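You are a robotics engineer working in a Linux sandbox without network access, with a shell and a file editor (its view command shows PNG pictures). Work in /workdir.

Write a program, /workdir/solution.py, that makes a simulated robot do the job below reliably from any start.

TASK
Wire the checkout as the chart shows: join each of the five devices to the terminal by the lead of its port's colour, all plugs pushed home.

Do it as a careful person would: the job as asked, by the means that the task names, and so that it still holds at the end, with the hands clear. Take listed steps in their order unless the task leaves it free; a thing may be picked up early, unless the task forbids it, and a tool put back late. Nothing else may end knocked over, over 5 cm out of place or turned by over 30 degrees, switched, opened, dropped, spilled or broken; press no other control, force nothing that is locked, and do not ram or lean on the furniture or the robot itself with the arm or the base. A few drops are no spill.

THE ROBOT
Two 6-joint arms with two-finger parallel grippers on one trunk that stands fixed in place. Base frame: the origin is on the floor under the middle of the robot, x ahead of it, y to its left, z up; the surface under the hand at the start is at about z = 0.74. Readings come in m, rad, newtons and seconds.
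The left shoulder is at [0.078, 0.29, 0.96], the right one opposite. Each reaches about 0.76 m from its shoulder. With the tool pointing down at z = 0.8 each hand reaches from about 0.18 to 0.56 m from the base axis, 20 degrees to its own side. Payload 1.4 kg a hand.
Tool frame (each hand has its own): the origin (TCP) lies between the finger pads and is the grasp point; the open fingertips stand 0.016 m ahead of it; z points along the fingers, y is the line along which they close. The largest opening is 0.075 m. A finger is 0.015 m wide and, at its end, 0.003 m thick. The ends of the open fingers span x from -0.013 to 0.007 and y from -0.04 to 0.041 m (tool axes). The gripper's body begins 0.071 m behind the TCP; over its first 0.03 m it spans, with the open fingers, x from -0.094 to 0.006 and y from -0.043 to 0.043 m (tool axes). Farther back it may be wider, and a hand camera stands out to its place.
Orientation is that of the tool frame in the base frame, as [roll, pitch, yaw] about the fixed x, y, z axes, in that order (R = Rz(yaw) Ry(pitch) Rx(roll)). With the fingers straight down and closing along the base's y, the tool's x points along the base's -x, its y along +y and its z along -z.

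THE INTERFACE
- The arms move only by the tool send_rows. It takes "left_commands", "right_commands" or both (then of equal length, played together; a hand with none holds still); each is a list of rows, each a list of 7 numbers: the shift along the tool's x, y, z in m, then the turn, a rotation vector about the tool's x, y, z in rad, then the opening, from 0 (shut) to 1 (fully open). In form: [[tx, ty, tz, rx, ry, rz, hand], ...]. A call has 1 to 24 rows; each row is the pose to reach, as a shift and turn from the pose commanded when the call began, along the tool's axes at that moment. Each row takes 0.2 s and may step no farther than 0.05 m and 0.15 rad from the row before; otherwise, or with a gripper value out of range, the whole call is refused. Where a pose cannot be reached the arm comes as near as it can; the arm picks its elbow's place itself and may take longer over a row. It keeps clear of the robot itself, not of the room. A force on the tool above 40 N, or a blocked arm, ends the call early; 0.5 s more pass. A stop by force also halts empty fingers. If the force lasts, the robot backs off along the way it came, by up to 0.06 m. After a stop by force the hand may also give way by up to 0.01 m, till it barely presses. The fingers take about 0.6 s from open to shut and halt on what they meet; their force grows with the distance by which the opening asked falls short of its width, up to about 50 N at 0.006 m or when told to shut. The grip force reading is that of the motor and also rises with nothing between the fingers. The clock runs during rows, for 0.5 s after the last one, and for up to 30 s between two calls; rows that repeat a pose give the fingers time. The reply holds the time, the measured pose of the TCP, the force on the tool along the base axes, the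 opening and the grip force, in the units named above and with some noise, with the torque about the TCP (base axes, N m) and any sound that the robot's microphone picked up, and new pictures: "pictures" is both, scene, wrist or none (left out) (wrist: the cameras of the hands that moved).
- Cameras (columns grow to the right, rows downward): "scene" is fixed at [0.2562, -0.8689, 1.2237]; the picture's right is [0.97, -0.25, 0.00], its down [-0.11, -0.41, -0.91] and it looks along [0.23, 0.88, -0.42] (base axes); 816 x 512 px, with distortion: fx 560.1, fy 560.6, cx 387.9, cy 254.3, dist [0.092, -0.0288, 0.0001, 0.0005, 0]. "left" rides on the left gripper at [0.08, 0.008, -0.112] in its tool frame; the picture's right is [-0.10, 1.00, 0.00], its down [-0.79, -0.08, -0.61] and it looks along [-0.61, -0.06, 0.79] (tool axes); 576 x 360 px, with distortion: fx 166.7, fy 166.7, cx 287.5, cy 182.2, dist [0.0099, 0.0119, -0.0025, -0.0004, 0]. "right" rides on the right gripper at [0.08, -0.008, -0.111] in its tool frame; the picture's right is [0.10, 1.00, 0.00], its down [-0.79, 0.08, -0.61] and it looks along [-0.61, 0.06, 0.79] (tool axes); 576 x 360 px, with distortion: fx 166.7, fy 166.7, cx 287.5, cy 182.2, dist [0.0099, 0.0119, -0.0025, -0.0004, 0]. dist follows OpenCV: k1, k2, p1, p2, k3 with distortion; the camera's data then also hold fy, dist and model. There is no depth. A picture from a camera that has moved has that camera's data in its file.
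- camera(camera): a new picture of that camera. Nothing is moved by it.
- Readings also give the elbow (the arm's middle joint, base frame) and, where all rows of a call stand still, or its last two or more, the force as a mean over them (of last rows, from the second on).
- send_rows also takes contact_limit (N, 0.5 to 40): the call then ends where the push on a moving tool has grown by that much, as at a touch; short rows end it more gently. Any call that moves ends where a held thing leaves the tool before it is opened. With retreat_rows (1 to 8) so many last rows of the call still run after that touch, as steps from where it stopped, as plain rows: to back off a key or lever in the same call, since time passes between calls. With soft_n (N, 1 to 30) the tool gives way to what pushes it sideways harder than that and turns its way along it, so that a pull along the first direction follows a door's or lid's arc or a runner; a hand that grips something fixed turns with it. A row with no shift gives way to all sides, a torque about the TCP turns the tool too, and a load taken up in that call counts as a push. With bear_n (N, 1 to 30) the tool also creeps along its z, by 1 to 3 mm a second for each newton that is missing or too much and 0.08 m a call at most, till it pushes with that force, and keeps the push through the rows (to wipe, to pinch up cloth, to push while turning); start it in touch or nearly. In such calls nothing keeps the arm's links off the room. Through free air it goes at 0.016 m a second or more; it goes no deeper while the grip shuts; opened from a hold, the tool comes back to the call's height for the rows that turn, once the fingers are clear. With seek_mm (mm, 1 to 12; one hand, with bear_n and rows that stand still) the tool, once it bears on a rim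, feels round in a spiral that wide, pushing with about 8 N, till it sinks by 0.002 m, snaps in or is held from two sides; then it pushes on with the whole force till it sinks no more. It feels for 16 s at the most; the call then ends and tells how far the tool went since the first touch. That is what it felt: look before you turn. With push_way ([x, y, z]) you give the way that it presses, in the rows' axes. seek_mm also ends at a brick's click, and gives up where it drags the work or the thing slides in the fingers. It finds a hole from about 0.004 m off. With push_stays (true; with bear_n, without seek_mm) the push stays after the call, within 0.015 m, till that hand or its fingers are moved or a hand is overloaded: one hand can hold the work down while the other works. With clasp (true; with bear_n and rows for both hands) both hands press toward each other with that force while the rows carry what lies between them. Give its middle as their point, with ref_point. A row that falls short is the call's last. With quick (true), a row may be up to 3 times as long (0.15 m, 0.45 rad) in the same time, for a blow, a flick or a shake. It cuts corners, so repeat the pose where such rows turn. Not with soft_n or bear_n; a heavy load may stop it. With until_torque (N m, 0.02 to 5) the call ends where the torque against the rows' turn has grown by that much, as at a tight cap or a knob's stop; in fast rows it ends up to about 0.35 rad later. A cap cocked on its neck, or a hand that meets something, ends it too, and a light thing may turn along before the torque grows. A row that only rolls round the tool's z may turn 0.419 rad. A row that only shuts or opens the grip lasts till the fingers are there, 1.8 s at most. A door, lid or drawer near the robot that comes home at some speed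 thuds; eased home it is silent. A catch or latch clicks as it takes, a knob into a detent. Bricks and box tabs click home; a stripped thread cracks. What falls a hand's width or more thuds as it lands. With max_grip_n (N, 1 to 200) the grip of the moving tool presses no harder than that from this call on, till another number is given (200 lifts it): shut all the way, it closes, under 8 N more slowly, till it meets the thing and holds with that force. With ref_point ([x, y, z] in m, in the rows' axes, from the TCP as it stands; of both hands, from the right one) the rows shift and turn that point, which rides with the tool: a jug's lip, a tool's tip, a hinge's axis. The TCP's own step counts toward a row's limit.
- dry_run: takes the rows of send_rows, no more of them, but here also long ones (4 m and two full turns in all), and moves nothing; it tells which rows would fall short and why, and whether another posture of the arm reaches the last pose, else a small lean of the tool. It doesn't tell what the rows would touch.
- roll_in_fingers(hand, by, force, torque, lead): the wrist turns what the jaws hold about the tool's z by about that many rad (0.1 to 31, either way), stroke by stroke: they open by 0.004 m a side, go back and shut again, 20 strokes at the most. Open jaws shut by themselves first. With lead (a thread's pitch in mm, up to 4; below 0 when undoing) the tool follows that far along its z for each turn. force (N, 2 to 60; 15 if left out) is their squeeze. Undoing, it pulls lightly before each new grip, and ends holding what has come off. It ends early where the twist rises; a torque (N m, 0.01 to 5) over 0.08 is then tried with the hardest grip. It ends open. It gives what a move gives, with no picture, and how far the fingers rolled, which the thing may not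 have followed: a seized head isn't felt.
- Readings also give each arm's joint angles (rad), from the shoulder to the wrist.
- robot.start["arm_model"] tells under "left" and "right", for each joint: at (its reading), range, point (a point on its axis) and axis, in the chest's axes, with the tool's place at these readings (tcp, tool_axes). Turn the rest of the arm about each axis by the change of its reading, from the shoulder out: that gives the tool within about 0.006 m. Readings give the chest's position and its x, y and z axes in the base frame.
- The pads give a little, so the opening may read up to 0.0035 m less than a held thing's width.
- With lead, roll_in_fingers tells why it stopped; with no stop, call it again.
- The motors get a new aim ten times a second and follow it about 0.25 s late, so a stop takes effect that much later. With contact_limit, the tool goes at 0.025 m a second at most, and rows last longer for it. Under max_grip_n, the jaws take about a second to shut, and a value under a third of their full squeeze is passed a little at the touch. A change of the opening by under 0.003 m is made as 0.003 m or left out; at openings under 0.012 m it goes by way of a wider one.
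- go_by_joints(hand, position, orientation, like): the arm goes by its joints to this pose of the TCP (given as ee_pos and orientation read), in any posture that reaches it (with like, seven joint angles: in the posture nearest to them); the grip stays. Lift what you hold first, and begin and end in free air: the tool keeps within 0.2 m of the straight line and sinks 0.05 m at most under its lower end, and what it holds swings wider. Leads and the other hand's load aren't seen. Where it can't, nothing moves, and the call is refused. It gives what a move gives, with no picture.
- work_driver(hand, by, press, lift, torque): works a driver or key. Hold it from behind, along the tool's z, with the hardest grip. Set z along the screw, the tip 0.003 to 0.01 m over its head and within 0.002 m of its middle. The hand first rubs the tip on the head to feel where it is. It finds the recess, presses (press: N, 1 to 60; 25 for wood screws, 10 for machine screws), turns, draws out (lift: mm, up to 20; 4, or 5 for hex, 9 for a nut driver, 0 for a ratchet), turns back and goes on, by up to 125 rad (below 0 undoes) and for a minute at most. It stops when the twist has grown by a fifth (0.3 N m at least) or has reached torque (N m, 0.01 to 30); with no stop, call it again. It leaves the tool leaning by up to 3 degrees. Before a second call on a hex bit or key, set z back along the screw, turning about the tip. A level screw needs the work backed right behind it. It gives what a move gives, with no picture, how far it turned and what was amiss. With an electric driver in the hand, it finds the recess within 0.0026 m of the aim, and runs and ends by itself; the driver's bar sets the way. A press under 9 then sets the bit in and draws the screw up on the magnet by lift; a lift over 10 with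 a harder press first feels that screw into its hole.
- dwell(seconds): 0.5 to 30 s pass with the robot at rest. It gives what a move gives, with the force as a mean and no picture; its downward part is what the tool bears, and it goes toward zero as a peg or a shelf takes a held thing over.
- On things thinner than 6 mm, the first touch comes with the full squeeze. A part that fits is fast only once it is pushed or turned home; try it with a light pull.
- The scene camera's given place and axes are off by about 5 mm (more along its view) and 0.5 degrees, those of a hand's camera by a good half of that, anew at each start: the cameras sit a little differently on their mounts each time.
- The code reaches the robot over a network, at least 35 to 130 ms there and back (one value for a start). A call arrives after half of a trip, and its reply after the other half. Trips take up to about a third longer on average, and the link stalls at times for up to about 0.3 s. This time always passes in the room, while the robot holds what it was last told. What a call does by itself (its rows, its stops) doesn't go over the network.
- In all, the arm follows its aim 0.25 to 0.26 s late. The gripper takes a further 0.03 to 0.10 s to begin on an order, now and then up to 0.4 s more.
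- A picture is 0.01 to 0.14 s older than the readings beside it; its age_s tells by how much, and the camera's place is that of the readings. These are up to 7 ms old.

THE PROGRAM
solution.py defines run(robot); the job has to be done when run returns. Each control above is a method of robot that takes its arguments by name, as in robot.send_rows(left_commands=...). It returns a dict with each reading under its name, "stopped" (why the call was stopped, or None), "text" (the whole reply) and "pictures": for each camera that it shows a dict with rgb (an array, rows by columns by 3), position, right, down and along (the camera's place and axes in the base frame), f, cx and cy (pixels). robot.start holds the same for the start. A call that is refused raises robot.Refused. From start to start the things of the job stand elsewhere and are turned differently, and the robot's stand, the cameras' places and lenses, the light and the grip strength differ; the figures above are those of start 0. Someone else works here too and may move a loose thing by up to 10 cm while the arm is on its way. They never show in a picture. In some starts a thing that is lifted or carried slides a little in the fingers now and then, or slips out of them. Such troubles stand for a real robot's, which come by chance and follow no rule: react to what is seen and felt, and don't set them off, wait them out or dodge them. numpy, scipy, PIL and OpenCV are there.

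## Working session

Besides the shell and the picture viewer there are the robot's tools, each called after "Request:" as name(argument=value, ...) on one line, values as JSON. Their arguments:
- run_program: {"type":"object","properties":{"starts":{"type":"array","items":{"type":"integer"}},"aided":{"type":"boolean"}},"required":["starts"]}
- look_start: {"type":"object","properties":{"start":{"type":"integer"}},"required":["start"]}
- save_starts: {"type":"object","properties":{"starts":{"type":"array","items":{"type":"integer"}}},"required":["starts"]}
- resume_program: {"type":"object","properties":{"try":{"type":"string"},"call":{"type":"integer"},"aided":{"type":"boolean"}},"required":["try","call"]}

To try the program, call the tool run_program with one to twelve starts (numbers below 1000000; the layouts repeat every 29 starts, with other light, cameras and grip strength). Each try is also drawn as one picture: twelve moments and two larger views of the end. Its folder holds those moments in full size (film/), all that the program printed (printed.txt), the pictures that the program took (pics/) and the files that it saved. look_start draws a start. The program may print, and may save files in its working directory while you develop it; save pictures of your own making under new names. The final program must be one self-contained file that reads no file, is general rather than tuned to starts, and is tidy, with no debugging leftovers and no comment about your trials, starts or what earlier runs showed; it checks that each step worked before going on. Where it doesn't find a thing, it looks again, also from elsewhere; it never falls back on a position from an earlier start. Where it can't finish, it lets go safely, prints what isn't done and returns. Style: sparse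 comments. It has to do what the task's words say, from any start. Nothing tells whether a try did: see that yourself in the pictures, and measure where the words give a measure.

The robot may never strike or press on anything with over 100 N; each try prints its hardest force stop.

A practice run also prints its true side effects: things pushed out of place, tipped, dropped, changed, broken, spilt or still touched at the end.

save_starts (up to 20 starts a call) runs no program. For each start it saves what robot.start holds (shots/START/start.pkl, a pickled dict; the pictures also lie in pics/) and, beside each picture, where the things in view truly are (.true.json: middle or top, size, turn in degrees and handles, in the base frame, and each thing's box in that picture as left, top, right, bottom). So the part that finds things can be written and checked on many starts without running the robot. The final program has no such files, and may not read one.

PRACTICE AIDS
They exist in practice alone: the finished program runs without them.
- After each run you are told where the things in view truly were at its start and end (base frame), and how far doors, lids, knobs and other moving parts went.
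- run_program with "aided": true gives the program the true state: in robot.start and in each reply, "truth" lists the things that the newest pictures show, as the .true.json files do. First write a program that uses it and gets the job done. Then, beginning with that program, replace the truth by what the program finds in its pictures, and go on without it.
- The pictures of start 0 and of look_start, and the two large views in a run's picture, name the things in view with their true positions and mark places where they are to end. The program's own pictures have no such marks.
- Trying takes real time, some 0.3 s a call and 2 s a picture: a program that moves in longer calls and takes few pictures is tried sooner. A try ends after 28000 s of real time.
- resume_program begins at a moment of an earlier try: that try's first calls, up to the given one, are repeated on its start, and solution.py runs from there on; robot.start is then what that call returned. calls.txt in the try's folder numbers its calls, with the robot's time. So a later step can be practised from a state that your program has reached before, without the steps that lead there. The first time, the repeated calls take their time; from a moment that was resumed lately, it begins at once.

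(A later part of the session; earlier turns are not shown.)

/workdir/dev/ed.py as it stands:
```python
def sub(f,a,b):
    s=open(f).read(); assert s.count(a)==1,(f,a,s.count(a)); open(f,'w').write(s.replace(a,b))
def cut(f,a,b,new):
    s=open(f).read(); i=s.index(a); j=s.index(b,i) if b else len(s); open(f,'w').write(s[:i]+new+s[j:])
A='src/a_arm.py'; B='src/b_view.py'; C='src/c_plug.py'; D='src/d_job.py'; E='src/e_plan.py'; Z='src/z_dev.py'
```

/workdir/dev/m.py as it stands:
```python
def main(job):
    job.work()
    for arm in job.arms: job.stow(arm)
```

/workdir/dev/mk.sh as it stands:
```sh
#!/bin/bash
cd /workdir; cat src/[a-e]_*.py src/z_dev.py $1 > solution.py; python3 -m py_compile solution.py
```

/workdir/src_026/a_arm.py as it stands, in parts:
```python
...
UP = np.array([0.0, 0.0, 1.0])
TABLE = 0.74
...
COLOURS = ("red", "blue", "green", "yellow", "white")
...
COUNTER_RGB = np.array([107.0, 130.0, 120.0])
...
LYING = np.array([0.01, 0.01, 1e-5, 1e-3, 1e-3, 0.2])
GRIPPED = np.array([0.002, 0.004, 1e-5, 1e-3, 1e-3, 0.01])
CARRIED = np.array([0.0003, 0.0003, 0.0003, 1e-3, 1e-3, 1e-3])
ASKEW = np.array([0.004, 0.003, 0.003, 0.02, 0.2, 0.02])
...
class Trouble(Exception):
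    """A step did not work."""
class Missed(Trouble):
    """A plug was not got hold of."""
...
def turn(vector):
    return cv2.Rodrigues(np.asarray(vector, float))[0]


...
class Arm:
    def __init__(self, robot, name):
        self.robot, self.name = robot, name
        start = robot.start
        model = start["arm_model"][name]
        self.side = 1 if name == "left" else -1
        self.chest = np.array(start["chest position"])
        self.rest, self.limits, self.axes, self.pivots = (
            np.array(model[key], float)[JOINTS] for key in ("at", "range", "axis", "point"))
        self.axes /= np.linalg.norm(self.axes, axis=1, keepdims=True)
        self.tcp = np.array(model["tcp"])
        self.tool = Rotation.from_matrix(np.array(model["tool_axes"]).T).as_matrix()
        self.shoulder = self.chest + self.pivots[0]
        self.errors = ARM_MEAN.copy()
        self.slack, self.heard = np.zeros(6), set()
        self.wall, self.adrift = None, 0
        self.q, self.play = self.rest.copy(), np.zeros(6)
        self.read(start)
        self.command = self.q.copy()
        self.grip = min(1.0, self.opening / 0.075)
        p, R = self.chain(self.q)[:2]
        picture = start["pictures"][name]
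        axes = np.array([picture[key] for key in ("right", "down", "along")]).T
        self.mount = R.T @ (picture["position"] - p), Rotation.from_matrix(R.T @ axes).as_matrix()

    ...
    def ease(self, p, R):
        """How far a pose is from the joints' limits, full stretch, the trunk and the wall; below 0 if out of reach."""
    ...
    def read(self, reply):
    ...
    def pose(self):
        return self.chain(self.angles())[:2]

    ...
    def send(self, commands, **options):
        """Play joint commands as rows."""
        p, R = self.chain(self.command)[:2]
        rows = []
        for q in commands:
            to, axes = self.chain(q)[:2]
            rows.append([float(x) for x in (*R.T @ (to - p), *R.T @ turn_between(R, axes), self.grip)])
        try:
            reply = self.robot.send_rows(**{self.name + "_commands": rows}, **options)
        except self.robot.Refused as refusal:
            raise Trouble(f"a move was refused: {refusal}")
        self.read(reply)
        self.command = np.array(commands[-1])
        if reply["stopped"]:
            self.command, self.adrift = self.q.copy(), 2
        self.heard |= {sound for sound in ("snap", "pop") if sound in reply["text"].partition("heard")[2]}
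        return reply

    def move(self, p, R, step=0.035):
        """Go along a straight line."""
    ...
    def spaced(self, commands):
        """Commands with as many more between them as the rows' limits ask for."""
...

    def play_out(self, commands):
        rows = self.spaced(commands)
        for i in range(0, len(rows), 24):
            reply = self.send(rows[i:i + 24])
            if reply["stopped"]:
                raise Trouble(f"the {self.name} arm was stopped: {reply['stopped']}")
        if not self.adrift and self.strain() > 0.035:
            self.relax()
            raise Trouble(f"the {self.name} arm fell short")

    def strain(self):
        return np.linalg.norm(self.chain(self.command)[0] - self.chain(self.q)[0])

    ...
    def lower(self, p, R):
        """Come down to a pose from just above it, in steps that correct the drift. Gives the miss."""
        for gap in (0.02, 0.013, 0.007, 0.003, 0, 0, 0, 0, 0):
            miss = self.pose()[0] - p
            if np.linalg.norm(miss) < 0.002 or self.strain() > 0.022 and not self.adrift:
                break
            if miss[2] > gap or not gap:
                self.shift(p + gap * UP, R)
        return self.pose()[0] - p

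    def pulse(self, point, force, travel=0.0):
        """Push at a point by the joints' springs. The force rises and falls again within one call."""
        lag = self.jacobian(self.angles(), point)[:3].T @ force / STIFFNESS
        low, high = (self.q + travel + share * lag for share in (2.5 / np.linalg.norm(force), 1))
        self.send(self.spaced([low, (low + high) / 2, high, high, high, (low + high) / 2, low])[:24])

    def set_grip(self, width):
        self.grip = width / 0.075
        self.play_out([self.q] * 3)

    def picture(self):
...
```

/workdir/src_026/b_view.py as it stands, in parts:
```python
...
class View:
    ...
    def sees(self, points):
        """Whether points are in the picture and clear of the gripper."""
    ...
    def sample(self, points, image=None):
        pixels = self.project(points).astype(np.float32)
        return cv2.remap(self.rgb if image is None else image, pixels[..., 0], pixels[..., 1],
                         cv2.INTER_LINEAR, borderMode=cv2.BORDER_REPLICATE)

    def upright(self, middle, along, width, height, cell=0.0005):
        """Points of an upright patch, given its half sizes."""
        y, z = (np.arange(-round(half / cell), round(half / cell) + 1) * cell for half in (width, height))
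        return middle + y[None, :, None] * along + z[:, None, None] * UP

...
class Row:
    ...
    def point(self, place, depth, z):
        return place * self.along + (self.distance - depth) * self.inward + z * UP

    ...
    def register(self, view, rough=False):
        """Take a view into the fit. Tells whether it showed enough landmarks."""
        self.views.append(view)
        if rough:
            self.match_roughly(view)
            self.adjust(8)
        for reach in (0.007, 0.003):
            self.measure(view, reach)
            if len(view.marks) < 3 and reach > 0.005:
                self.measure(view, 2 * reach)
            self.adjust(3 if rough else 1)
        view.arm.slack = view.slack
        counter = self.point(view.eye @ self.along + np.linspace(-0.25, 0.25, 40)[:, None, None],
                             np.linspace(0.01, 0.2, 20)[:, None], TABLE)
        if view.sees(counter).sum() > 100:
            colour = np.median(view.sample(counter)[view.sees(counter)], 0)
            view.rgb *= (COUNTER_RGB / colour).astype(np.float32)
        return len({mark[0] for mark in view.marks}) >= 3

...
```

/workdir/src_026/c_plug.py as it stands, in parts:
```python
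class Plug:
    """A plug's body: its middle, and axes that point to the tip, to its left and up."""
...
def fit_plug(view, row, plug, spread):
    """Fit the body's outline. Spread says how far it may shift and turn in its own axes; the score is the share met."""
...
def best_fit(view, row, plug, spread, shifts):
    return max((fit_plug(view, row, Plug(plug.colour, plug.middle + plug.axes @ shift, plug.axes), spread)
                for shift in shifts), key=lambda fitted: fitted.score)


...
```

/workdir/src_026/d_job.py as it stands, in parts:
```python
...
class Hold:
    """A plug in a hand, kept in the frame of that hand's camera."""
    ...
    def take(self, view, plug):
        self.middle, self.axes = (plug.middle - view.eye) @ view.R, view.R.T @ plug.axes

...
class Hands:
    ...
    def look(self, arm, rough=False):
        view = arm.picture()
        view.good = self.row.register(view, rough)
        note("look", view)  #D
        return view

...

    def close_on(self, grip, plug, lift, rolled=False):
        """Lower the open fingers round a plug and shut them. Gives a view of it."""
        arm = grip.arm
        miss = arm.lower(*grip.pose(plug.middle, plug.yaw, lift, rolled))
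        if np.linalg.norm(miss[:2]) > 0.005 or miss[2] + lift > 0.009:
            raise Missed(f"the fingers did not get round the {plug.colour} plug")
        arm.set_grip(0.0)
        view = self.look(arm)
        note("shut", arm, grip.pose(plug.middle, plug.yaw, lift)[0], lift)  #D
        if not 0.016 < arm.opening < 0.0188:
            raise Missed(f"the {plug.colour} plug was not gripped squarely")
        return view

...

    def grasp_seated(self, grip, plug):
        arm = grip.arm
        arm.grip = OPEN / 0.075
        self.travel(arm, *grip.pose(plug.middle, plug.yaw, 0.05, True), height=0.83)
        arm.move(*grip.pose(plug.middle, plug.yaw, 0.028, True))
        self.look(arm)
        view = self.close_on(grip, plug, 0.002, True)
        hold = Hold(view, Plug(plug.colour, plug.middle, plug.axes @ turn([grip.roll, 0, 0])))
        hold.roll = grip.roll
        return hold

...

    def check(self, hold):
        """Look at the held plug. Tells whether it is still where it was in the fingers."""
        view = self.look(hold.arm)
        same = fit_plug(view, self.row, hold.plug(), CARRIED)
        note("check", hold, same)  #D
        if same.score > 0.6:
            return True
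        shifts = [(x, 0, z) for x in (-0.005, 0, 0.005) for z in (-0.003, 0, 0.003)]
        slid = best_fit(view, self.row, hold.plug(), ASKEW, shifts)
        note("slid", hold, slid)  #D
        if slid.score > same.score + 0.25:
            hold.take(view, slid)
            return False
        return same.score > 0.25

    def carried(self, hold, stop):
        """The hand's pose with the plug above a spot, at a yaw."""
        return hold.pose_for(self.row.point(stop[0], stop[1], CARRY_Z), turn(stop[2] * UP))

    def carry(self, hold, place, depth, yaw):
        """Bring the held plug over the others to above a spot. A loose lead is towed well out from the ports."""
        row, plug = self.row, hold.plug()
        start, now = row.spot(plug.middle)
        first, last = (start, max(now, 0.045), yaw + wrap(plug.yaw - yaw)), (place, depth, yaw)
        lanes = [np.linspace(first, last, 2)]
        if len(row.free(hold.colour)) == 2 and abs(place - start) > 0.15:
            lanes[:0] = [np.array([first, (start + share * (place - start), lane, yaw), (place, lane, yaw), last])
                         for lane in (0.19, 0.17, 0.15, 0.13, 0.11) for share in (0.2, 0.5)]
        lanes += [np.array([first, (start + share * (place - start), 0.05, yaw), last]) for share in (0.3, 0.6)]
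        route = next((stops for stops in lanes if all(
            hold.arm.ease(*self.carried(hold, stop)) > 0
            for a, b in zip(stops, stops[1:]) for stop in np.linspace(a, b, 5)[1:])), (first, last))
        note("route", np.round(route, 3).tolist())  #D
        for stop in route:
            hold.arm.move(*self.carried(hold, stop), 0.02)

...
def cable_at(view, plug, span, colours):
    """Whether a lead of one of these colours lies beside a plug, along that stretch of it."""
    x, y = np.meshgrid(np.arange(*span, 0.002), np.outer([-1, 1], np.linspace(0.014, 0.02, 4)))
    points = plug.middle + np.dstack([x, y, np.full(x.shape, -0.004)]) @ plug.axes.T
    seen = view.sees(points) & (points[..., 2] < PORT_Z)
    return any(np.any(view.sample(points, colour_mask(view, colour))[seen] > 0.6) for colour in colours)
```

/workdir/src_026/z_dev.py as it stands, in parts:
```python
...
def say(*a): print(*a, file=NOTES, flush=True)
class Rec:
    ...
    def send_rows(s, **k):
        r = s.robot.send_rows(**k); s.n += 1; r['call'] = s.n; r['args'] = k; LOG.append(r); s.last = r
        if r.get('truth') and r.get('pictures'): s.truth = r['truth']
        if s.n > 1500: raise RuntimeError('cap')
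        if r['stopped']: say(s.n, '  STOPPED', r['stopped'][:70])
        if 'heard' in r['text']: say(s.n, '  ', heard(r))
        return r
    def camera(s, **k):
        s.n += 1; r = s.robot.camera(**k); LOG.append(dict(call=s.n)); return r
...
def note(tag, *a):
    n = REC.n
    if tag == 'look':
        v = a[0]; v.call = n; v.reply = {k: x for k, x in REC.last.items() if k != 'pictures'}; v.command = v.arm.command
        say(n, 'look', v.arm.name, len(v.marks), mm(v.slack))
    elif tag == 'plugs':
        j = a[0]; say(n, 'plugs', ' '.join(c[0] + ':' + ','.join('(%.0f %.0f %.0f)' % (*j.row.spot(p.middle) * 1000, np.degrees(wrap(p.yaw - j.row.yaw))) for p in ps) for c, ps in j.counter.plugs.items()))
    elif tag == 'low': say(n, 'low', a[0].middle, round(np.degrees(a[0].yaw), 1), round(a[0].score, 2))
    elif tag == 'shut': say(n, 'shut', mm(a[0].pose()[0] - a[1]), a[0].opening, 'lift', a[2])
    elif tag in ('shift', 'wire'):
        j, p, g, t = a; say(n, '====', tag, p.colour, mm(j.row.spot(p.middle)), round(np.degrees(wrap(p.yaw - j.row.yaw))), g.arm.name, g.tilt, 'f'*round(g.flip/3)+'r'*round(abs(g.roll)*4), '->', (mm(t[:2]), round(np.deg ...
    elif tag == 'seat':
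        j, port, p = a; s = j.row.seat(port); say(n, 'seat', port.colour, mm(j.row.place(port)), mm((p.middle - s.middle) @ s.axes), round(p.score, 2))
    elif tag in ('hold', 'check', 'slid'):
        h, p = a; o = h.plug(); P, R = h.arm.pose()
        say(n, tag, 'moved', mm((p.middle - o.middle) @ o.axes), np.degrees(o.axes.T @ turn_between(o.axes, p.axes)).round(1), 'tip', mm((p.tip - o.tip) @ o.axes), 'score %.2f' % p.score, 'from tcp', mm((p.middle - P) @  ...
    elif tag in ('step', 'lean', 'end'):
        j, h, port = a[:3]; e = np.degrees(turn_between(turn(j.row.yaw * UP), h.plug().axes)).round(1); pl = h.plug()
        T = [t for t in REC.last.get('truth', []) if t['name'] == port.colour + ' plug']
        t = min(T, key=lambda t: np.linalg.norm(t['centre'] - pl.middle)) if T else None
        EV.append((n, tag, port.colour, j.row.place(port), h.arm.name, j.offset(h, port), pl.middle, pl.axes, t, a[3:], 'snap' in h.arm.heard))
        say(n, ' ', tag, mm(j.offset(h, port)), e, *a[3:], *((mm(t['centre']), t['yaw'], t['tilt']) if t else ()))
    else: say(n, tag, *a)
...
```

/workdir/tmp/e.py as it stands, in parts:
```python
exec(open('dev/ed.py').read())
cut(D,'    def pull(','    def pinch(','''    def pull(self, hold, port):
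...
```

View /workdir/tmp/a.png

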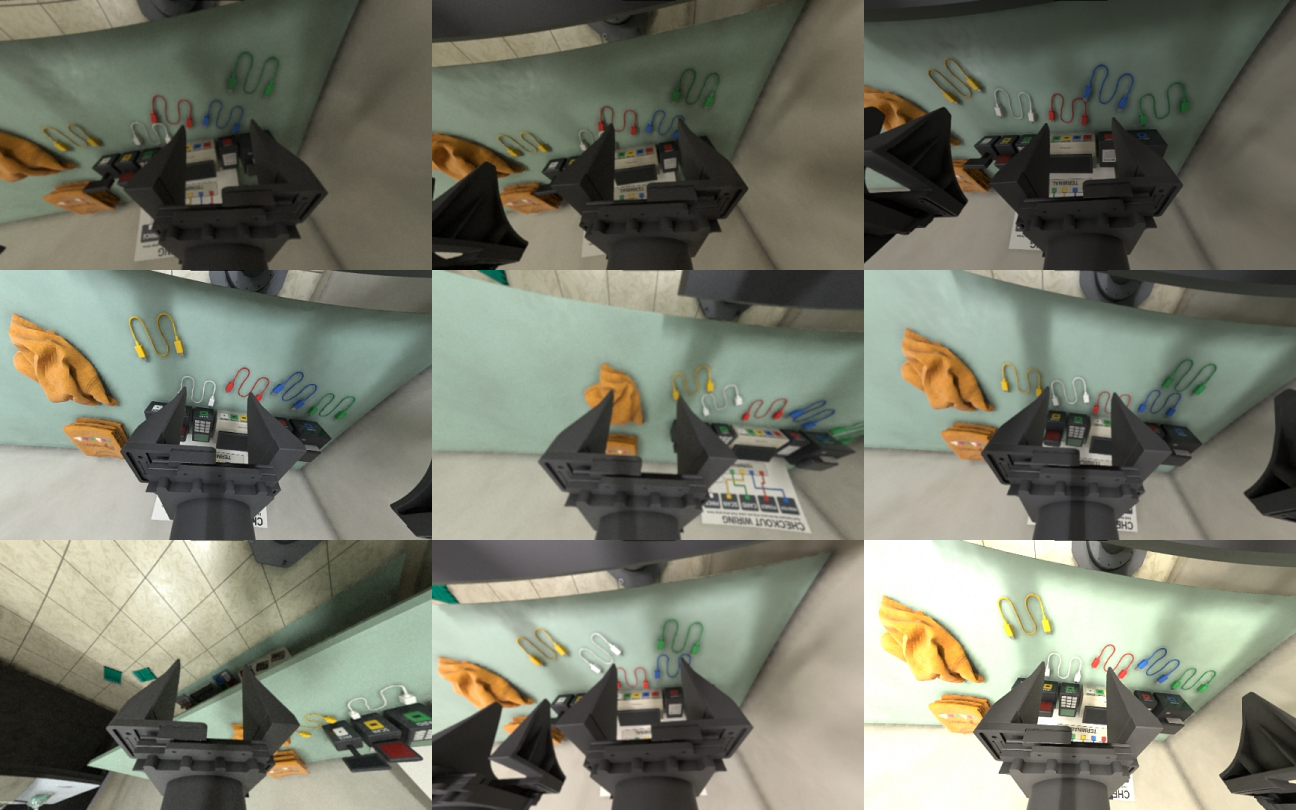

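```bash
cd /workdir; cat > /tmp/p.py <<'E'
exec(open('dev/ed.py').read())
sub(A,'''        self.command = np.array(commands[-1])
        if reply["stopped"]:
            self.command, self.adrift = self.q.copy(), 2
''','''        self.command = np.array(commands[-1])
        self.stop = reply["stopped"] or "out of reach" in reply["text"] and "a pose was out of reach"
        if self.stop:
            self.command, self.adrift = self.q.copy(), 2
''')
sub(A,'''        self.wall, self.adrift = None, 0
''','''        self.wall, self.stop, self.adrift = None, None, 0
''')
sub(A,'''    def play_out(self, commands):
        rows = self.spaced(commands)
        for i in range(0, len(rows), 24):
            reply = self.send(rows[i:i + 24])
            if reply["stopped"]:
                raise Trouble(f"the {self.name} arm was stopped: {reply['stopped']}")
''','''    def play_out(self, commands, **options):
        rows = self.spaced(commands)
        for i in range(0, len(rows), 24):
            self.send(rows[i:i + 24], **options)
            if self.stop:
                raise Trouble(f"the {self.name} arm was stopped: {self.stop}")
''')
sub(A,'''        """Come down to a pose from just above it, in steps that correct the drift. Gives the miss."""
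        for gap in (0.02, 0.013, 0.007, 0.003, 0, 0, 0, 0, 0):
            miss = self.pose()[0] - p
            if np.linalg.norm(miss) < 0.002 or self.strain() > 0.022 and not self.adrift:
                break
''','''        """Come down to a pose or to a touch from just above, in steps that correct the drift. Gives the miss."""
        limit = self.force[2] + 8
        for gap in (0.02, 0.013, 0.007, 0.003, 0, 0, 0, 0, 0):
            miss = self.pose()[0] - p
            if np.linalg.norm(miss) < 0.002 or self.force[2] > limit or self.strain() > 0.022 and not self.adrift:
                break
''')
sub(A,'''    def set_grip(self, width):
        self.grip = width / 0.075
        self.play_out([self.q] * 3)
''','''    def set_grip(self, width, force=200):
        self.grip = width / 0.075
        self.play_out([self.q] * 3, max_grip_n=force)
''')
sub(B,'''        counter = self.point(view.eye @ self.along + np.linspace(-0.25, 0.25, 40)[:, None, None],
                             np.linspace(0.01, 0.2, 20)[:, None], TABLE)
        if view.sees(counter).sum() > 100:
            colour = np.median(view.sample(counter)[view.sees(counter)], 0)
            view.rgb *= (COUNTER_RGB / colour).astype(np.float32)
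''','''        view.balance(self.point(view.eye @ self.along + np.linspace(-0.25, 0.25, 40)[:, None, None],
                                np.linspace(0.01, 0.2, 20)[:, None], TABLE))
''')
sub(B,'''    def upright(self, middle,''','''    def balance(self, counter):
        """Give the counter, seen at these points, its usual colour, also where it is burnt out."""
        colours = self.sample(counter)[self.sees(counter)]
        colours = colours[colours.max(1) < 248]
        if len(colours) > 60:
            self.arm.cast = np.median(colours, 0)
        self.rgb[ndimage.grey_opening(self.rgb[..., 1], 41) > 248] = self.arm.cast
        self.rgb *= (COUNTER_RGB / self.arm.cast).astype(np.float32)

    def upright(self, middle,''')
sub(A,'''        self.slack, self.heard = np.zeros(6), set()
''','''        self.slack, self.heard, self.cast = np.zeros(6), set(), COUNTER_RGB
''')
cut(D,'''    def close_on(self''','''    def grasp_seated''','''    def close_on(self, grip, plug, lift, rolled=False, flatten=False):
        """Lower the open fingers round a plug and shut them. Gives a view of it."""
        arm = grip.arm
        miss = arm.lower(*grip.pose(plug.middle, plug.yaw, lift, rolled))
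        if np.linalg.norm(miss[:2]) > 0.005 or miss[2] + lift > 0.009:
            raise Missed(f"the fingers did not get round the {plug.colour} plug")
        if flatten:
            # In a light grip the plug can turn, and lies down flat as it is pressed on the counter.
            arm.set_grip(0.0, 3)
            arm.pulse(plug.middle, -9 * UP)
        arm.set_grip(0.0)
        view = self.look(arm)
        note("shut", arm, grip.pose(plug.middle, plug.yaw, lift)[0], lift)  #D
        if not 0.016 < arm.opening < 0.0188:
            raise Missed(f"the {plug.colour} plug was not gripped squarely")
        return view

    def grasp(self, grip, plug):
        """Take a plug from the counter; a second time if it does not seem to lie flat."""
        arm, row, colour = grip.arm, self.row, plug.colour
        arm.move(*grip.pose(plug.middle, plug.yaw, 0.032))
        view = self.look(arm)
        plug = fit_plug(view, row, plug, LYING * [0.2, 0.5, 1, 1, 1, 0.3])
        note("low", plug)  #D
        if plug.score < 0.3:
            raise Missed(f"the {colour} plug is not where it was seen")
        view = self.close_on(grip, plug, 0.003 * cable_at(view, plug, (-0.012, 0.008), COLOURS))
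        plug = self.gripped(view, grip, plug)
        if plug.score < 0.76:
            arm.set_grip(0.026)
            arm.move(*grip.pose(plug.middle, plug.yaw, 0.012))
            view = self.close_on(grip, plug, 0.004, flatten=True)
            plug = self.gripped(view, grip, plug)
        return Hold(view, plug)

    def gripped(self, view, grip, plug):
        """The plug as it lies once the fingers have drawn it into line."""
        across = view.tool[:, 1]
        middle = plug.middle + across * ((view.tcp - plug.middle) @ across)
        plug = Plug(plug.colour, middle, turn((np.arctan2(-across[0], across[1]) - grip.flip) * UP))
        note("hold", Hold(view, plug), fit_plug(view, self.row, plug, GRIPPED))  #D
        return fit_plug(view, self.row, plug, GRIPPED)

''')
cut(D,'''    def check(self''','''    def carried''','''    def check(self, hold):
        """Look at the held plug, and note it if it has slid. Tells whether it sits well enough to be plugged in."""
        view, before = self.look(hold.arm), hold.plug()
        same = fit_plug(view, self.row, before, CARRIED)
        note("check", hold, same)  #D
        if same.score > 0.75:
            return True
        slid = best_fit(view, self.row, before, ASKEW, [(x, 0, z) for x in (-0.005, 0, 0.005) for z in (-0.003, 0, 0.003)])
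        note("slid", hold, slid)  #D
        pitch = (slid.axes - before.axes)[2, 0]
        if slid.score - same.score > (0.14 if abs(pitch) > 0.09 and hold.colour != "white" else 0.25):
            note("taken")  #D
            hold.take(view, slid)
            return slid.score > 0.6 and -0.27 < pitch < 0.15
        return same.score > 0.4

''')
sub(D,'''        route = next((stops for stops in lanes if all(
            hold.arm.ease(*self.carried(hold, stop)) > 0
''','''        route = next((stops for margin in (0.1, 0.0) for stops in lanes if all(
            hold.arm.ease(*self.carried(hold, stop)) > margin
''')
sub(Z,'''        if r['stopped']: say(s.n, '  STOPPED', r['stopped'][:70])
''','''        if r['stopped']: say(s.n, '  STOPPED', r['stopped'][:70])
        if 'out of reach' in r['text']: say(s.n, '  STOPPED short', r['text'].partition('can: ')[2][:90].split('\\n')[0])
''')
sub(Z,'''    elif tag in ('hold', 'check', 'slid'):
        h, p = a; o = h.plug(); P, R = h.arm.pose()
''','''    elif tag in ('hold', 'check', 'slid'):
        h, p = a; o = h.plug(); P, R = h.arm.pose()
        T = [t for t in REC.last.get('truth', []) if t['name'] == h.colour + ' plug']
        if T: tag += ' true %d' % (min(T, key=lambda t: np.linalg.norm(t['centre'] - p.middle))['tilt'] - 90)
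''')
E
python3 /tmp/p.py; python3 - <<'E'
import time,numpy as np
from scipy import ndimage
x=np.random.rand(360,576).astype(np.float32); t=time.time(); ndimage.grey_opening(x,41); print(time.time()-t)
E
dev/mk.sh dev/m.py
```

```text
0.004914999008178711
```

Request:
run_program(starts=[8,9,11,13,18,19,20,21,22,23], aided=true)

```text
start 8: the program ran to its end; ended at 869 s after 682 calls; force stops 0; side effects: none; picture: runs/030_start8/film.png
truly, at the start (base frame, m): blue lead middle [0.456, 0.136, 0.743]; blue plug middle [0.495, 0.189, 0.748], turned -92.0 degrees; blue plug middle [0.491, 0.081, 0.748], turned -92.0 degrees; red lead middle [0.42, -0.018, 0.743]; red plug middle [0.458, 0.034, 0.748], turned -93.0 degrees; red plug middle [0.452, -0.074, 0.748], turned -93.0 degrees; green lead middle [0.37, 0.283, 0.743]; green plug middle [0.392, 0.343, 0.748], turned -77.0 degrees; green plug middle [0.416, 0.238, 0.748], turned -77.0 degrees; yellow lead middle [0.384, -0.33, 0.743]; yellow plug middle [0.437, -0.293, 0.748], turned -113.0 degrees; yellow plug middle [0.395, -0.393, 0.748], turned -113.0 degrees; white lead middle [0.379, -0.169, 0.743]; white plug middle [0.435, -0.137, 0.748], turned -116.0 degrees; white plug middle [0.388, -0.234, 0.748], turned -116.0 degrees
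truly, at the end (base frame, m): blue lead middle [0.463, 0.14, 0.764]; blue plug middle [0.511, 0.245, 0.774], turned -90.0 degrees; blue plug middle [0.511, 0.036, 0.774], turned -90.0 degrees; red lead middle [0.473, 0.105, 0.764]; red plug middle [0.509, 0.143, 0.774], turned -90.0 degrees; red plug middle [0.509, 0.072, 0.774], turned -90.0 degrees; green lead middle [0.471, -0.089, 0.761]; green plug middle [0.509, -0.036, 0.774], turned -90.0 degrees; green plug middle [0.509, -0.145, 0.774], turned -90.0 degrees; yellow lead middle [0.461, -0.113, 0.765]; yellow plug middle [0.509, -0.001, 0.774], turned -90.0 degrees; yellow plug middle [0.509, -0.225, 0.774], turned -91.0 degrees; white lead middle [0.461, -0.189, 0.767]; white plug middle [0.511, -0.072, 0.774], turned -90.0 degrees; white plug middle [0.511, -0.305, 0.774], turned -90.0 degrees; orange t-shirt middle [0.461, -0.558, 0.766], its own corners (two of the hem, then the upper outer ends) [[0.468, -0.54, 0.741], [0.41, -0.574, 0.741], [0.374, -0.596, 0.745], [0.534, -0.492, 0.741]], the middle of its top edge [0.346, -0.558, 0.741], 24% lying open
cpu 33.034177308 FILLED 10 {'red': 0, 'blue': 0, 'green': 0, 'yellow': 0, 'white': 0}

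start 9: the program ran to its end; ended at 849 s after 659 calls; force stops 0; side effects: none; picture: runs/030_start9/film.png
truly, at the start (base frame, m): blue lead middle [0.429, 0.148, 0.743]; blue plug middle [0.486, 0.179, 0.748], turned -117.0 degrees; blue plug middle [0.437, 0.083, 0.748], turned -117.0 degrees; red lead middle [0.427, -0.029, 0.743]; red plug middle [0.45, 0.031, 0.748], turned -79.0 degrees; red plug middle [0.472, -0.075, 0.748], turned -78.0 degrees; green lead middle [0.501, 0.363, 0.743]; green plug middle [0.559, 0.389, 0.748], turned -124.0 degrees; green plug middle [0.499, 0.299, 0.748], turned -124.0 degrees; yellow lead middle [0.35, -0.33, 0.743]; yellow plug middle [0.358, -0.266, 0.748], turned -65.0 degrees; yellow plug middle [0.404, -0.364, 0.748], turned -65.0 degrees; white lead middle [0.405, -0.21, 0.743]; white plug middle [0.404, -0.145, 0.748], turned -55.0 degrees; white plug middle [0.466, -0.234, 0.748], turned -55.0 degrees; orange t-shirt middle [0.461, -0.558, 0.766], its own corners (two of the hem, then the upper outer ends) [[0.468, -0.54, 0.741], [0.41, -0.574, 0.741], [0.374, -0.596, 0.745], [0.534, -0.492, 0.741]], the middle of its top edge [0.346, -0.558, 0.741], 24% lying open
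truly, at the end (base frame, m): blue lead middle [0.464, 0.14, 0.766]; blue plug middle [0.511, 0.245, 0.774], turned -90.0 degrees; blue plug middle [0.511, 0.036, 0.774], turned -91.0 degrees; red lead middle [0.474, 0.105, 0.761]; red plug middle [0.509, 0.143, 0.774], turned -90.0 degrees; red plug middle [0.509, 0.072, 0.774], turned -90.0 degrees; green lead middle [0.471, -0.089, 0.76]; green plug middle [0.509, -0.036, 0.774], turned -90.0 degrees; green plug middle [0.509, -0.145, 0.774], turned -90.0 degrees; yellow lead middle [0.461, -0.113, 0.765]; yellow plug middle [0.509, 0.0, 0.774], turned -90.0 degrees; yellow plug middle [0.509, -0.225, 0.774], turned -91.0 degrees; white lead middle [0.461, -0.189, 0.767]; white plug middle [0.511, -0.072, 0.774], turned -90.0 degrees; white plug middle [0.511, -0.305, 0.774], turned -90.0 degrees; orange t-shirt middle [0.461, -0.558, 0.766], its own corners (two of the hem, then the upper outer ends) [[0.468, -0.54, 0.741], [0.41, -0.574, 0.741], [0.374, -0.596, 0.745], [0.534, -0.492, 0.741]], the middle of its top edge [0.346, -0.558, 0.741], 24% lying open
cpu 35.998406871 FILLED 10 {'red': 0, 'blue': 0, 'green': 0, 'yellow': 0, 'white': 0}

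start 11: the program ran to its end; ended at 776 s after 611 calls; force stops 0; side effects: none; picture: runs/030_start11/film.png
truly, at the start (base frame, m): blue lead middle [0.423, 0.228, 0.743]; blue plug middle [0.453, 0.286, 0.748], turned -84.0 degrees; blue plug middle [0.465, 0.178, 0.748], turned -84.0 degrees; red lead middle [0.411, 0.072, 0.743]; red plug middle [0.445, 0.127, 0.748], turned -88.0 degrees; red plug middle [0.448, 0.019, 0.748], turned -88.0 degrees; green lead middle [0.467, 0.413, 0.743]; green plug middle [0.511, 0.459, 0.748], turned -101.0 degrees; green plug middle [0.491, 0.353, 0.748], turned -101.0 degrees; yellow lead middle [0.427, -0.226, 0.743]; yellow plug middle [0.469, -0.178, 0.748], turned -98.0 degrees; yellow plug middle [0.453, -0.285, 0.748], turned -98.0 degrees; white lead middle [0.396, -0.086, 0.743]; white plug middle [0.431, -0.031, 0.748], turned -88.0 degrees; white plug middle [0.435, -0.139, 0.748], turned -88.0 degrees
truly, at the end (base frame, m): blue lead middle [0.463, 0.24, 0.764]; blue plug middle [0.511, 0.345, 0.774], turned -90.0 degrees; blue plug middle [0.511, 0.136, 0.774], turned -90.0 degrees; red lead middle [0.473, 0.205, 0.764]; red plug middle [0.509, 0.243, 0.774], turned -90.0 degrees; red plug middle [0.509, 0.172, 0.774], turned -90.0 degrees; green lead middle [0.471, 0.011, 0.761]; green plug middle [0.509, 0.064, 0.774], turned -90.0 degrees; green plug middle [0.509, -0.045, 0.774], turned -90.0 degrees; yellow lead middle [0.461, -0.013, 0.765]; yellow plug middle [0.509, 0.1, 0.774], turned -90.0 degrees; yellow plug middle [0.509, -0.125, 0.774], turned -91.0 degrees; white lead middle [0.461, -0.088, 0.767]; white plug middle [0.511, 0.028, 0.774], turned -90.0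 degrees; white plug middle [0.511, -0.205, 0.774], turned -90.0 degrees; orange t-shirt middle [0.461, -0.458, 0.766], its own corners (two of the hem, then the upper outer ends) [[0.469, -0.44, 0.741], [0.41, -0.474, 0.741], [0.374, -0.496, 0.745], [0.534, -0.392, 0.741]], the middle of its top edge [0.346, -0.458, 0.741], 24% lying open
cpu 28.922012917 FILLED 10 {'red': 0, 'blue': 0, 'green': 0, 'yellow': 1, 'white': 0}

start 13: the program ran to its end; ended at 1105 s after 858 calls; force stops 0; side effects: none; picture: runs/030_start13/film.png
truly, at the start (base frame, m): blue lead middle [0.415, 0.144, 0.743]; blue plug middle [0.46, 0.191, 0.748], turned -99.0 degrees; blue plug middle [0.442, 0.085, 0.748], turned -99.0 degrees; red lead middle [0.408, -0.031, 0.743]; red plug middle [0.432, 0.028, 0.748], turned -79.0 degrees; red plug middle [0.452, -0.078, 0.748], turned -79.0 degrees; green lead middle [0.326, 0.232, 0.743]; green plug middle [0.367, 0.281, 0.748], turned -97.0 degrees; green plug middle [0.354, 0.174, 0.748], turned -97.0 degrees; yellow lead middle [0.464, -0.404, 0.743]; yellow plug middle [0.459, -0.34, 0.748], turned -53.0 degrees; yellow plug middle [0.524, -0.427, 0.748], turned -53.0 degrees; white lead middle [0.417, -0.177, 0.743]; white plug middle [0.471, -0.141, 0.748], turned -111.0 degrees; white plug middle [0.432, -0.241, 0.748], turned -111.0 degrees
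truly, at the end (base frame, m): blue lead middle [0.48, 0.156, 0.766]; blue plug middle [0.511, 0.244, 0.774], turned -89.0 degrees; blue plug middle [0.511, 0.036, 0.774], turned -90.0 degrees; red lead middle [0.473, 0.105, 0.762]; red plug middle [0.509, 0.143, 0.774], turned -91.0 degrees; red plug middle [0.509, 0.072, 0.774], turned -90.0 degrees; green lead middle [0.471, -0.089, 0.761]; green plug middle [0.509, -0.036, 0.774], turned -90.0 degrees; green plug middle [0.509, -0.145, 0.774], turned -90.0 degrees; yellow lead middle [0.461, -0.114, 0.765]; yellow plug middle [0.509, -0.001, 0.774], turned -89.0 degrees; yellow plug middle [0.509, -0.225, 0.774], turned -90.0 degrees; white lead middle [0.461, -0.189, 0.767]; white plug middle [0.511, -0.072, 0.774], turned -90.0 degrees; white plug middle [0.511, -0.305, 0.774], turned -90.0 degrees; orange t-shirt middle [0.461, -0.558, 0.766], its own corners (two of the hem, then the upper outer ends) [[0.468, -0.54, 0.741], [0.41, -0.574, 0.741], [0.374, -0.596, 0.745], [0.534, -0.492, 0.741]], the middle of its top edge [0.346, -0.558, 0.741], 24% lying open
A look at the counter failed: the left arm fell short
cpu 43.254901487 FILLED 10 {'red': 2, 'blue': 1, 'green': 0, 'yellow': 0, 'white': 1}

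start 18: the program ran to its end; ended at 818 s after 684 calls; force stops 0; side effects: none; picture: runs/030_start18/film.png
truly, at the start (base frame, m): blue lead middle [0.42, 0.117, 0.743]; blue plug middle [0.426, 0.182, 0.748], turned -61.0 degrees; blue plug middle [0.479, 0.088, 0.748], turned -61.0 degrees; red lead middle [0.427, -0.009, 0.743]; red plug middle [0.478, 0.031, 0.748], turned -109.0 degrees; red plug middle [0.442, -0.071, 0.748], turned -109.0 degrees; green lead middle [0.446, 0.247, 0.743]; green plug middle [0.42, 0.298, 0.748], turned -34.0 degrees; green plug middle [0.501, 0.196, 0.748], turned -59.0 degrees; yellow lead middle [0.464, -0.347, 0.743]; yellow plug middle [0.472, -0.284, 0.748], turned -65.0 degrees; yellow plug middle [0.517, -0.382, 0.748], turned -65.0 degrees; white lead middle [0.384, -0.17, 0.743]; white plug middle [0.436, -0.132, 0.748], turned -109.0 degrees; white plug middle [0.401, -0.234, 0.748], turned -109.0 degrees
truly, at the end (base frame, m): blue lead middle [0.464, 0.14, 0.766]; blue plug middle [0.511, 0.244, 0.774], turned -90.0 degrees; blue plug middle [0.511, 0.036, 0.774], turned -90.0 degrees; red lead middle [0.474, 0.105, 0.761]; red plug middle [0.509, 0.143, 0.774], turned -90.0 degrees; red plug middle [0.509, 0.072, 0.774], turned -90.0 degrees; green lead middle [0.477, -0.071, 0.76]; green plug middle [0.509, -0.036, 0.774], turned -90.0 degrees; green plug middle [0.509, -0.146, 0.774], turned -89.0 degrees; yellow lead middle [0.462, -0.113, 0.767]; yellow plug middle [0.509, 0.0, 0.774], turned -90.0 degrees; yellow plug middle [0.509, -0.225, 0.774], turned -90.0 degrees; white lead middle [0.463, -0.188, 0.768]; white plug middle [0.511, -0.072, 0.774], turned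 -90.0 degrees; white plug middle [0.511, -0.305, 0.774], turned -90.0 degrees; orange t-shirt middle [0.461, -0.558, 0.766], its own corners (two of the hem, then the upper outer ends) [[0.468, -0.54, 0.741], [0.41, -0.574, 0.741], [0.374, -0.596, 0.745], [0.534, -0.492, 0.741]], the middle of its top edge [0.346, -0.558, 0.741], 24% lying open
cpu 32.984756854 FILLED 10 {'red': 0, 'blue': 0, 'green': 0, 'yellow': 0, 'white': 0}

start 19: the program ran to its end; ended at 731 s after 580 calls; force stops 0; side effects: none; picture: runs/030_start19/film.png
truly, at the start (base frame, m): blue lead middle [0.328, 0.034, 0.743]; blue plug middle [0.371, 0.083, 0.748], turned -97.0 degrees; blue plug middle [0.358, -0.024, 0.748], turned -97.0 degrees; red lead middle [0.435, 0.039, 0.743]; red plug middle [0.467, 0.095, 0.748], turned -86.0 degrees; red plug middle [0.474, -0.012, 0.748], turned -86.0 degrees; green lead middle [0.32, 0.213, 0.743]; green plug middle [0.363, 0.26, 0.748], turned -99.0 degrees; green plug middle [0.346, 0.154, 0.748], turned -99.0 degrees; yellow lead middle [0.333, -0.316, 0.743]; yellow plug middle [0.359, -0.257, 0.748], turned -81.0 degrees; yellow plug middle [0.376, -0.364, 0.748], turned -81.0 degrees; white lead middle [0.442, -0.233, 0.743]; white plug middle [0.465, -0.173, 0.748], turned -77.0 degrees; white plug middle [0.49, -0.278, 0.748], turned -77.0 degrees
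truly, at the end (base frame, m): blue lead middle [0.461, 0.141, 0.763]; blue plug middle [0.511, 0.245, 0.774], turned -90.0 degrees; blue plug middle [0.511, 0.036, 0.774], turned -90.0 degrees; red lead middle [0.473, 0.105, 0.762]; red plug middle [0.509, 0.143, 0.774], turned -90.0 degrees; red plug middle [0.509, 0.072, 0.774], turned -90.0 degrees; green lead middle [0.471, -0.089, 0.76]; green plug middle [0.509, -0.036, 0.774], turned -90.0 degrees; green plug middle [0.509, -0.145, 0.774], turned -90.0 degrees; yellow lead middle [0.462, -0.113, 0.765]; yellow plug middle [0.509, -0.001, 0.774], turned -89.0 degrees; yellow plug middle [0.509, -0.225, 0.774], turned -91.0 degrees; white lead middle [0.461, -0.189, 0.767]; white plug middle [0.511, -0.072, 0.774], turned -90.0 degrees; white plug middle [0.511, -0.305, 0.774], turned -90.0 degrees; orange t-shirt middle [0.461, -0.558, 0.766], its own corners (two of the hem, then the upper outer ends) [[0.468, -0.54, 0.741], [0.41, -0.574, 0.741], [0.374, -0.596, 0.745], [0.534, -0.492, 0.741]], the middle of its top edge [0.346, -0.558, 0.741], 24% lying open
cpu 28.109907125 FILLED 10 {'red': 0, 'blue': 0, 'green': 0, 'yellow': 0, 'white': 0}

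start 20: the program ran to its end; ended at 885 s after 745 calls; force stops 0; side effects: none; picture: runs/030_start20/film.png
truly, at the start (base frame, m): blue lead middle [0.342, 0.06, 0.743]; blue plug middle [0.398, 0.093, 0.748], turned -115.0 degrees; blue plug middle [0.352, -0.004, 0.748], turned -115.0 degrees; red lead middle [0.462, -0.025, 0.743]; red plug middle [0.495, 0.03, 0.748], turned -88.0 degrees; red plug middle [0.499, -0.078, 0.748], turned -88.0 degrees; green lead middle [0.433, 0.267, 0.743]; green plug middle [0.45, 0.329, 0.748], turned -73.0 degrees; green plug middle [0.482, 0.225, 0.748], turned -73.0 degrees; yellow lead middle [0.42, -0.362, 0.743]; yellow plug middle [0.415, -0.298, 0.748], turned -53.0 degrees; yellow plug middle [0.48, -0.385, 0.748], turned -53.0 degrees; white lead middle [0.423, -0.162, 0.743]; white plug middle [0.475, -0.123, 0.748], turned -109.0 degrees; white plug middle [0.44, -0.225, 0.748], turned -109.0 degrees
truly, at the end (base frame, m): blue lead middle [0.464, 0.14, 0.766]; blue plug middle [0.511, 0.245, 0.774], turned -90.0 degrees; blue plug middle [0.511, 0.036, 0.774], turned -90.0 degrees; red lead middle [0.474, 0.105, 0.761]; red plug middle [0.509, 0.143, 0.774], turned -90.0 degrees; red plug middle [0.509, 0.072, 0.774], turned -90.0 degrees; green lead middle [0.471, -0.089, 0.76]; green plug middle [0.509, -0.036, 0.774], turned -90.0 degrees; green plug middle [0.509, -0.145, 0.774], turned -90.0 degrees; yellow lead middle [0.461, -0.113, 0.766]; yellow plug middle [0.509, 0.0, 0.774], turned -90.0 degrees; yellow plug middle [0.509, -0.225, 0.774], turned -90.0 degrees; white lead middle [0.461, -0.189, 0.767]; white plug middle [0.511, -0.072, 0.774], turned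 -90.0 degrees; white plug middle [0.511, -0.305, 0.774], turned -90.0 degrees; orange t-shirt middle [0.461, -0.558, 0.766], its own corners (two of the hem, then the upper outer ends) [[0.468, -0.54, 0.741], [0.41, -0.574, 0.741], [0.374, -0.596, 0.745], [0.534, -0.492, 0.741]], the middle of its top edge [0.346, -0.558, 0.741], 24% lying open
cpu 43.23753834 FILLED 10 {'red': 0, 'blue': 0, 'green': 0, 'yellow': 0, 'white': 0}

start 21: the program ran to its end; ended at 773 s after 646 calls; force stops 0; side effects: none; picture: runs/030_start21/film.png
truly, at the start (base frame, m): blue lead middle [0.396, 0.231, 0.743]; blue plug middle [0.423, 0.29, 0.748], turned -81.0 degrees; blue plug middle [0.44, 0.183, 0.748], turned -81.0 degrees; red lead middle [0.339, 0.093, 0.743]; red plug middle [0.362, 0.153, 0.748], turned -78.0 degrees; red plug middle [0.385, 0.047, 0.748], turned -78.0 degrees; green lead middle [0.357, 0.434, 0.743]; green plug middle [0.411, 0.466, 0.748], turned -116.0 degrees; green plug middle [0.363, 0.369, 0.748], turned -116.0 degrees; yellow lead middle [0.259, -0.192, 0.743]; yellow plug middle [0.272, -0.129, 0.748], turned -70.0 degrees; yellow plug middle [0.31, -0.231, 0.748], turned -70.0 degrees; white lead middle [0.355, -0.099, 0.743]; white plug middle [0.37, -0.036, 0.748], turned -68.0 degrees; white plug middle [0.41, -0.136, 0.748], turned -68.0 degrees
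truly, at the end (base frame, m): blue lead middle [0.414, 0.24, 0.766]; blue plug middle [0.461, 0.345, 0.774], turned -90.0 degrees; blue plug middle [0.461, 0.136, 0.774], turned -90.0 degrees; red lead middle [0.424, 0.205, 0.761]; red plug middle [0.459, 0.243, 0.774], turned -90.0 degrees; red plug middle [0.459, 0.172, 0.774], turned -90.0 degrees; green lead middle [0.421, 0.011, 0.762]; green plug middle [0.459, 0.064, 0.774], turned -90.0 degrees; green plug middle [0.459, -0.045, 0.774], turned -89.0 degrees; yellow lead middle [0.41, -0.014, 0.77]; yellow plug middle [0.459, 0.099, 0.774], turned -89.0 degrees; yellow plug middle [0.459, -0.125, 0.774], turned -90.0 degrees; white lead middle [0.411, -0.089, 0.766]; white plug middle [0.461, 0.028, 0.774], turned -90.0 degrees; white plug middle [0.461, -0.205, 0.774], turned -91.0 degrees; orange t-shirt middle [0.411, -0.458, 0.766], its own corners (two of the hem, then the upper outer ends) [[0.419, -0.44, 0.741], [0.36, -0.474, 0.741], [0.324, -0.496, 0.745], [0.484, -0.392, 0.741]], the middle of its top edge [0.296, -0.458, 0.741], 24% lying open
cpu 30.184083507 FILLED 10 {'red': 0, 'blue': 0, 'green': 0, 'yellow': 0, 'white': 0}

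start 22: the program ran to its end; ended at 540 s after 463 calls; force stops 0; side effects: none; picture: runs/030_start22/film.png
truly, at the start (base frame, m): blue lead middle [0.419, 0.238, 0.743]; blue plug middle [0.47, 0.278, 0.748], turned -108.0 degrees; blue plug middle [0.437, 0.175, 0.748], turned -108.0 degrees; red lead middle [0.443, 0.079, 0.743]; red plug middle [0.478, 0.133, 0.748], turned -90.0 degrees; red plug middle [0.478, 0.025, 0.748], turned -90.0 degrees; green lead middle [0.407, 0.408, 0.743]; green plug middle [0.454, 0.45, 0.748], turned -105.0 degrees; green plug middle [0.425, 0.346, 0.748], turned -105.0 degrees; yellow lead middle [0.403, -0.275, 0.743]; yellow plug middle [0.415, -0.212, 0.748], turned -68.0 degrees; yellow plug middle [0.455, -0.312, 0.748], turned -68.0 degrees; white lead middle [0.41, -0.065, 0.743]; white plug middle [0.463, -0.027, 0.748], turned -110.0 degrees; white plug middle [0.427, -0.129, 0.748], turned -110.0 degrees; orange t-shirt middle [0.461, -0.458, 0.766], its own corners (two of the hem, then the upper outer ends) [[0.469, -0.44, 0.741], [0.41, -0.474, 0.741], [0.374, -0.496, 0.745], [0.534, -0.392, 0.741]], the middle of its top edge [0.346, -0.458, 0.741], 24% lying open
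truly, at the end (base frame, m): blue lead middle [0.464, 0.24, 0.765]; blue plug middle [0.511, 0.345, 0.774], turned -90.0 degrees; blue plug middle [0.511, 0.136, 0.774], turned -90.0 degrees; red lead middle [0.474, 0.205, 0.76]; red plug middle [0.509, 0.243, 0.774], turned -90.0 degrees; red plug middle [0.509, 0.172, 0.773], turned -90.0 degrees; green plug middle [0.45, 0.45, 0.748], turned -120.0 degrees; yellow lead middle [0.429, 0.045, 0.752]; yellow plug middle [0.509, 0.1, 0.774], turned -90.0 degrees; yellow plug middle [0.381, -0.024, 0.748], turned -167.0 degrees; white lead middle [0.461, -0.089, 0.766]; white plug middle [0.511, 0.027, 0.774], turned -89.0 degrees; white plug middle [0.511, -0.205, 0.774], turned -91.0 degrees; wiring chart middle [0.761, 0.052, 0.873], turned -88.0 degrees
counter failed: the right arm cannot reach that far
A look at the counter failed: the right arm cannot reach that far
A look at the counter failed: the right arm cannot reach that far
A look at the counter failed: the right arm cannot reach that far
A look at the counter failed: the right arm cannot reach that far
A look at the counter failed: the right arm cannot reach that far
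A look at the counter failed: the right arm cannot reach that far
A look at the counter failed: the right arm cannot reach that far
A look at the counter failed: the right arm cannot reach that far
A look at the counter failed: the right arm cannot reach that far
A look at the counter failed: the right arm cannot reach that far
A look at the counter failed: the right arm cannot reach that far
A look at the counter failed: the right arm cannot reach that far
A look at the counter failed: the right arm cannot reach that far
A look at the counter failed: the right arm cannot reach that far
A look at the counter failed: the right arm cannot reach that far
A look at the counter failed: the right arm cannot reach that far
A look at the counter failed: the right arm cannot reach that far
A look at the counter failed: the right arm cannot reach that far
A look at the counter failed: the right arm cannot reach that far
A look at the counter failed: the right arm cannot reach that far
A look at the counter failed: the right arm cannot reach that far
A look at the counter failed: the right arm cannot reach that far
A look at the counter failed: the right arm cannot reach that far
A look at the counter failed: the right arm cannot reach that far
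A look at the counter failed: the right arm cannot reach that far
A look at the counter failed: the right arm cannot reach that far
A look at the counter failed: the right arm cannot reach that far
A look at the counter failed: the right arm cannot reach that far
A look at the counter failed: the right arm cannot reach that far
A look at the counter failed: the right arm cannot reach that far
A look at the counter failed: the right arm cannot reach that far
A look at the counter failed: the right arm cannot reach that far
A look at the counter failed: the right arm cannot reach that far
A look at the counter failed: the right arm cannot reach that far
A look at the counter failed: the right arm cannot reach that far
CRASH Trouble('the right arm cannot reach that far')
cpu 28.275510672 FILLED 7 {'red': 0, 'blue': 0, 'green': 6, 'yellow': 9, 'white': 0}

start 23: the program ran to its end; ended at 1199 s after 980 calls; force stops 1, the hardest at 46 N; side effects: none; picture: runs/030_start23/film.png
truly, at the start (base frame, m): blue lead middle [0.363, 0.168, 0.743]; blue plug middle [0.376, 0.232, 0.748], turned -68.0 degrees; blue plug middle [0.418, 0.132, 0.748], turned -68.0 degrees; red lead middle [0.36, 0.021, 0.743]; red plug middle [0.388, 0.079, 0.748], turned -83.0 degrees; red plug middle [0.401, -0.029, 0.748], turned -83.0 degrees; green lead middle [0.398, 0.395, 0.743]; green plug middle [0.456, 0.421, 0.748], turned -123.0 degrees; green plug middle [0.398, 0.33, 0.748], turned -123.0 degrees; yellow lead middle [0.363, -0.288, 0.743]; yellow plug middle [0.408, -0.243, 0.748], turned -103.0 degrees; yellow plug middle [0.384, -0.348, 0.748], turned -103.0 degrees; white lead middle [0.348, -0.121, 0.743]; white plug middle [0.404, -0.087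, 0.748], turned -114.0 degrees; white plug middle [0.36, -0.186, 0.748], turned -114.0 degrees
truly, at the end (base frame, m): blue lead middle [0.411, 0.189, 0.77]; blue plug middle [0.461, 0.295, 0.774], turned -90.0 degrees; blue plug middle [0.46, 0.086, 0.775], turned -90.0 degrees; red lead middle [0.423, 0.154, 0.761]; red plug middle [0.459, 0.193, 0.774], turned -90.0 degrees; red plug middle [0.459, 0.121, 0.774], turned -88.0 degrees; green lead middle [0.421, -0.039, 0.76]; green plug middle [0.459, 0.014, 0.773], turned -90.0 degrees; green plug middle [0.459, -0.095, 0.774], turned -90.0 degrees; yellow lead middle [0.412, -0.063, 0.764]; yellow plug middle [0.459, 0.049, 0.774], turned -89.0 degrees; yellow plug middle [0.459, -0.175, 0.774], turned -91.0 degrees; white lead middle [0.411, -0.139, 0.767]; white plug middle [0.461, -0.022, 0.774], turned -90.0 degrees; white plug middle [0.461, -0.255, 0.774], turned -91.0 degrees; orange t-shirt middle [0.411, -0.508, 0.766], its own corners (two of the hem, then the upper outer ends) [[0.418, -0.49, 0.741], [0.36, -0.524, 0.741], [0.324, -0.546, 0.745], [0.484, -0.442, 0.741]], the middle of its top edge [0.296, -0.508, 0.741], 24% lying open
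cpu 36.388512899 FILLED 10 {'red': 1, 'blue': 0, 'green': 0, 'yellow': 0, 'white': 3}
```

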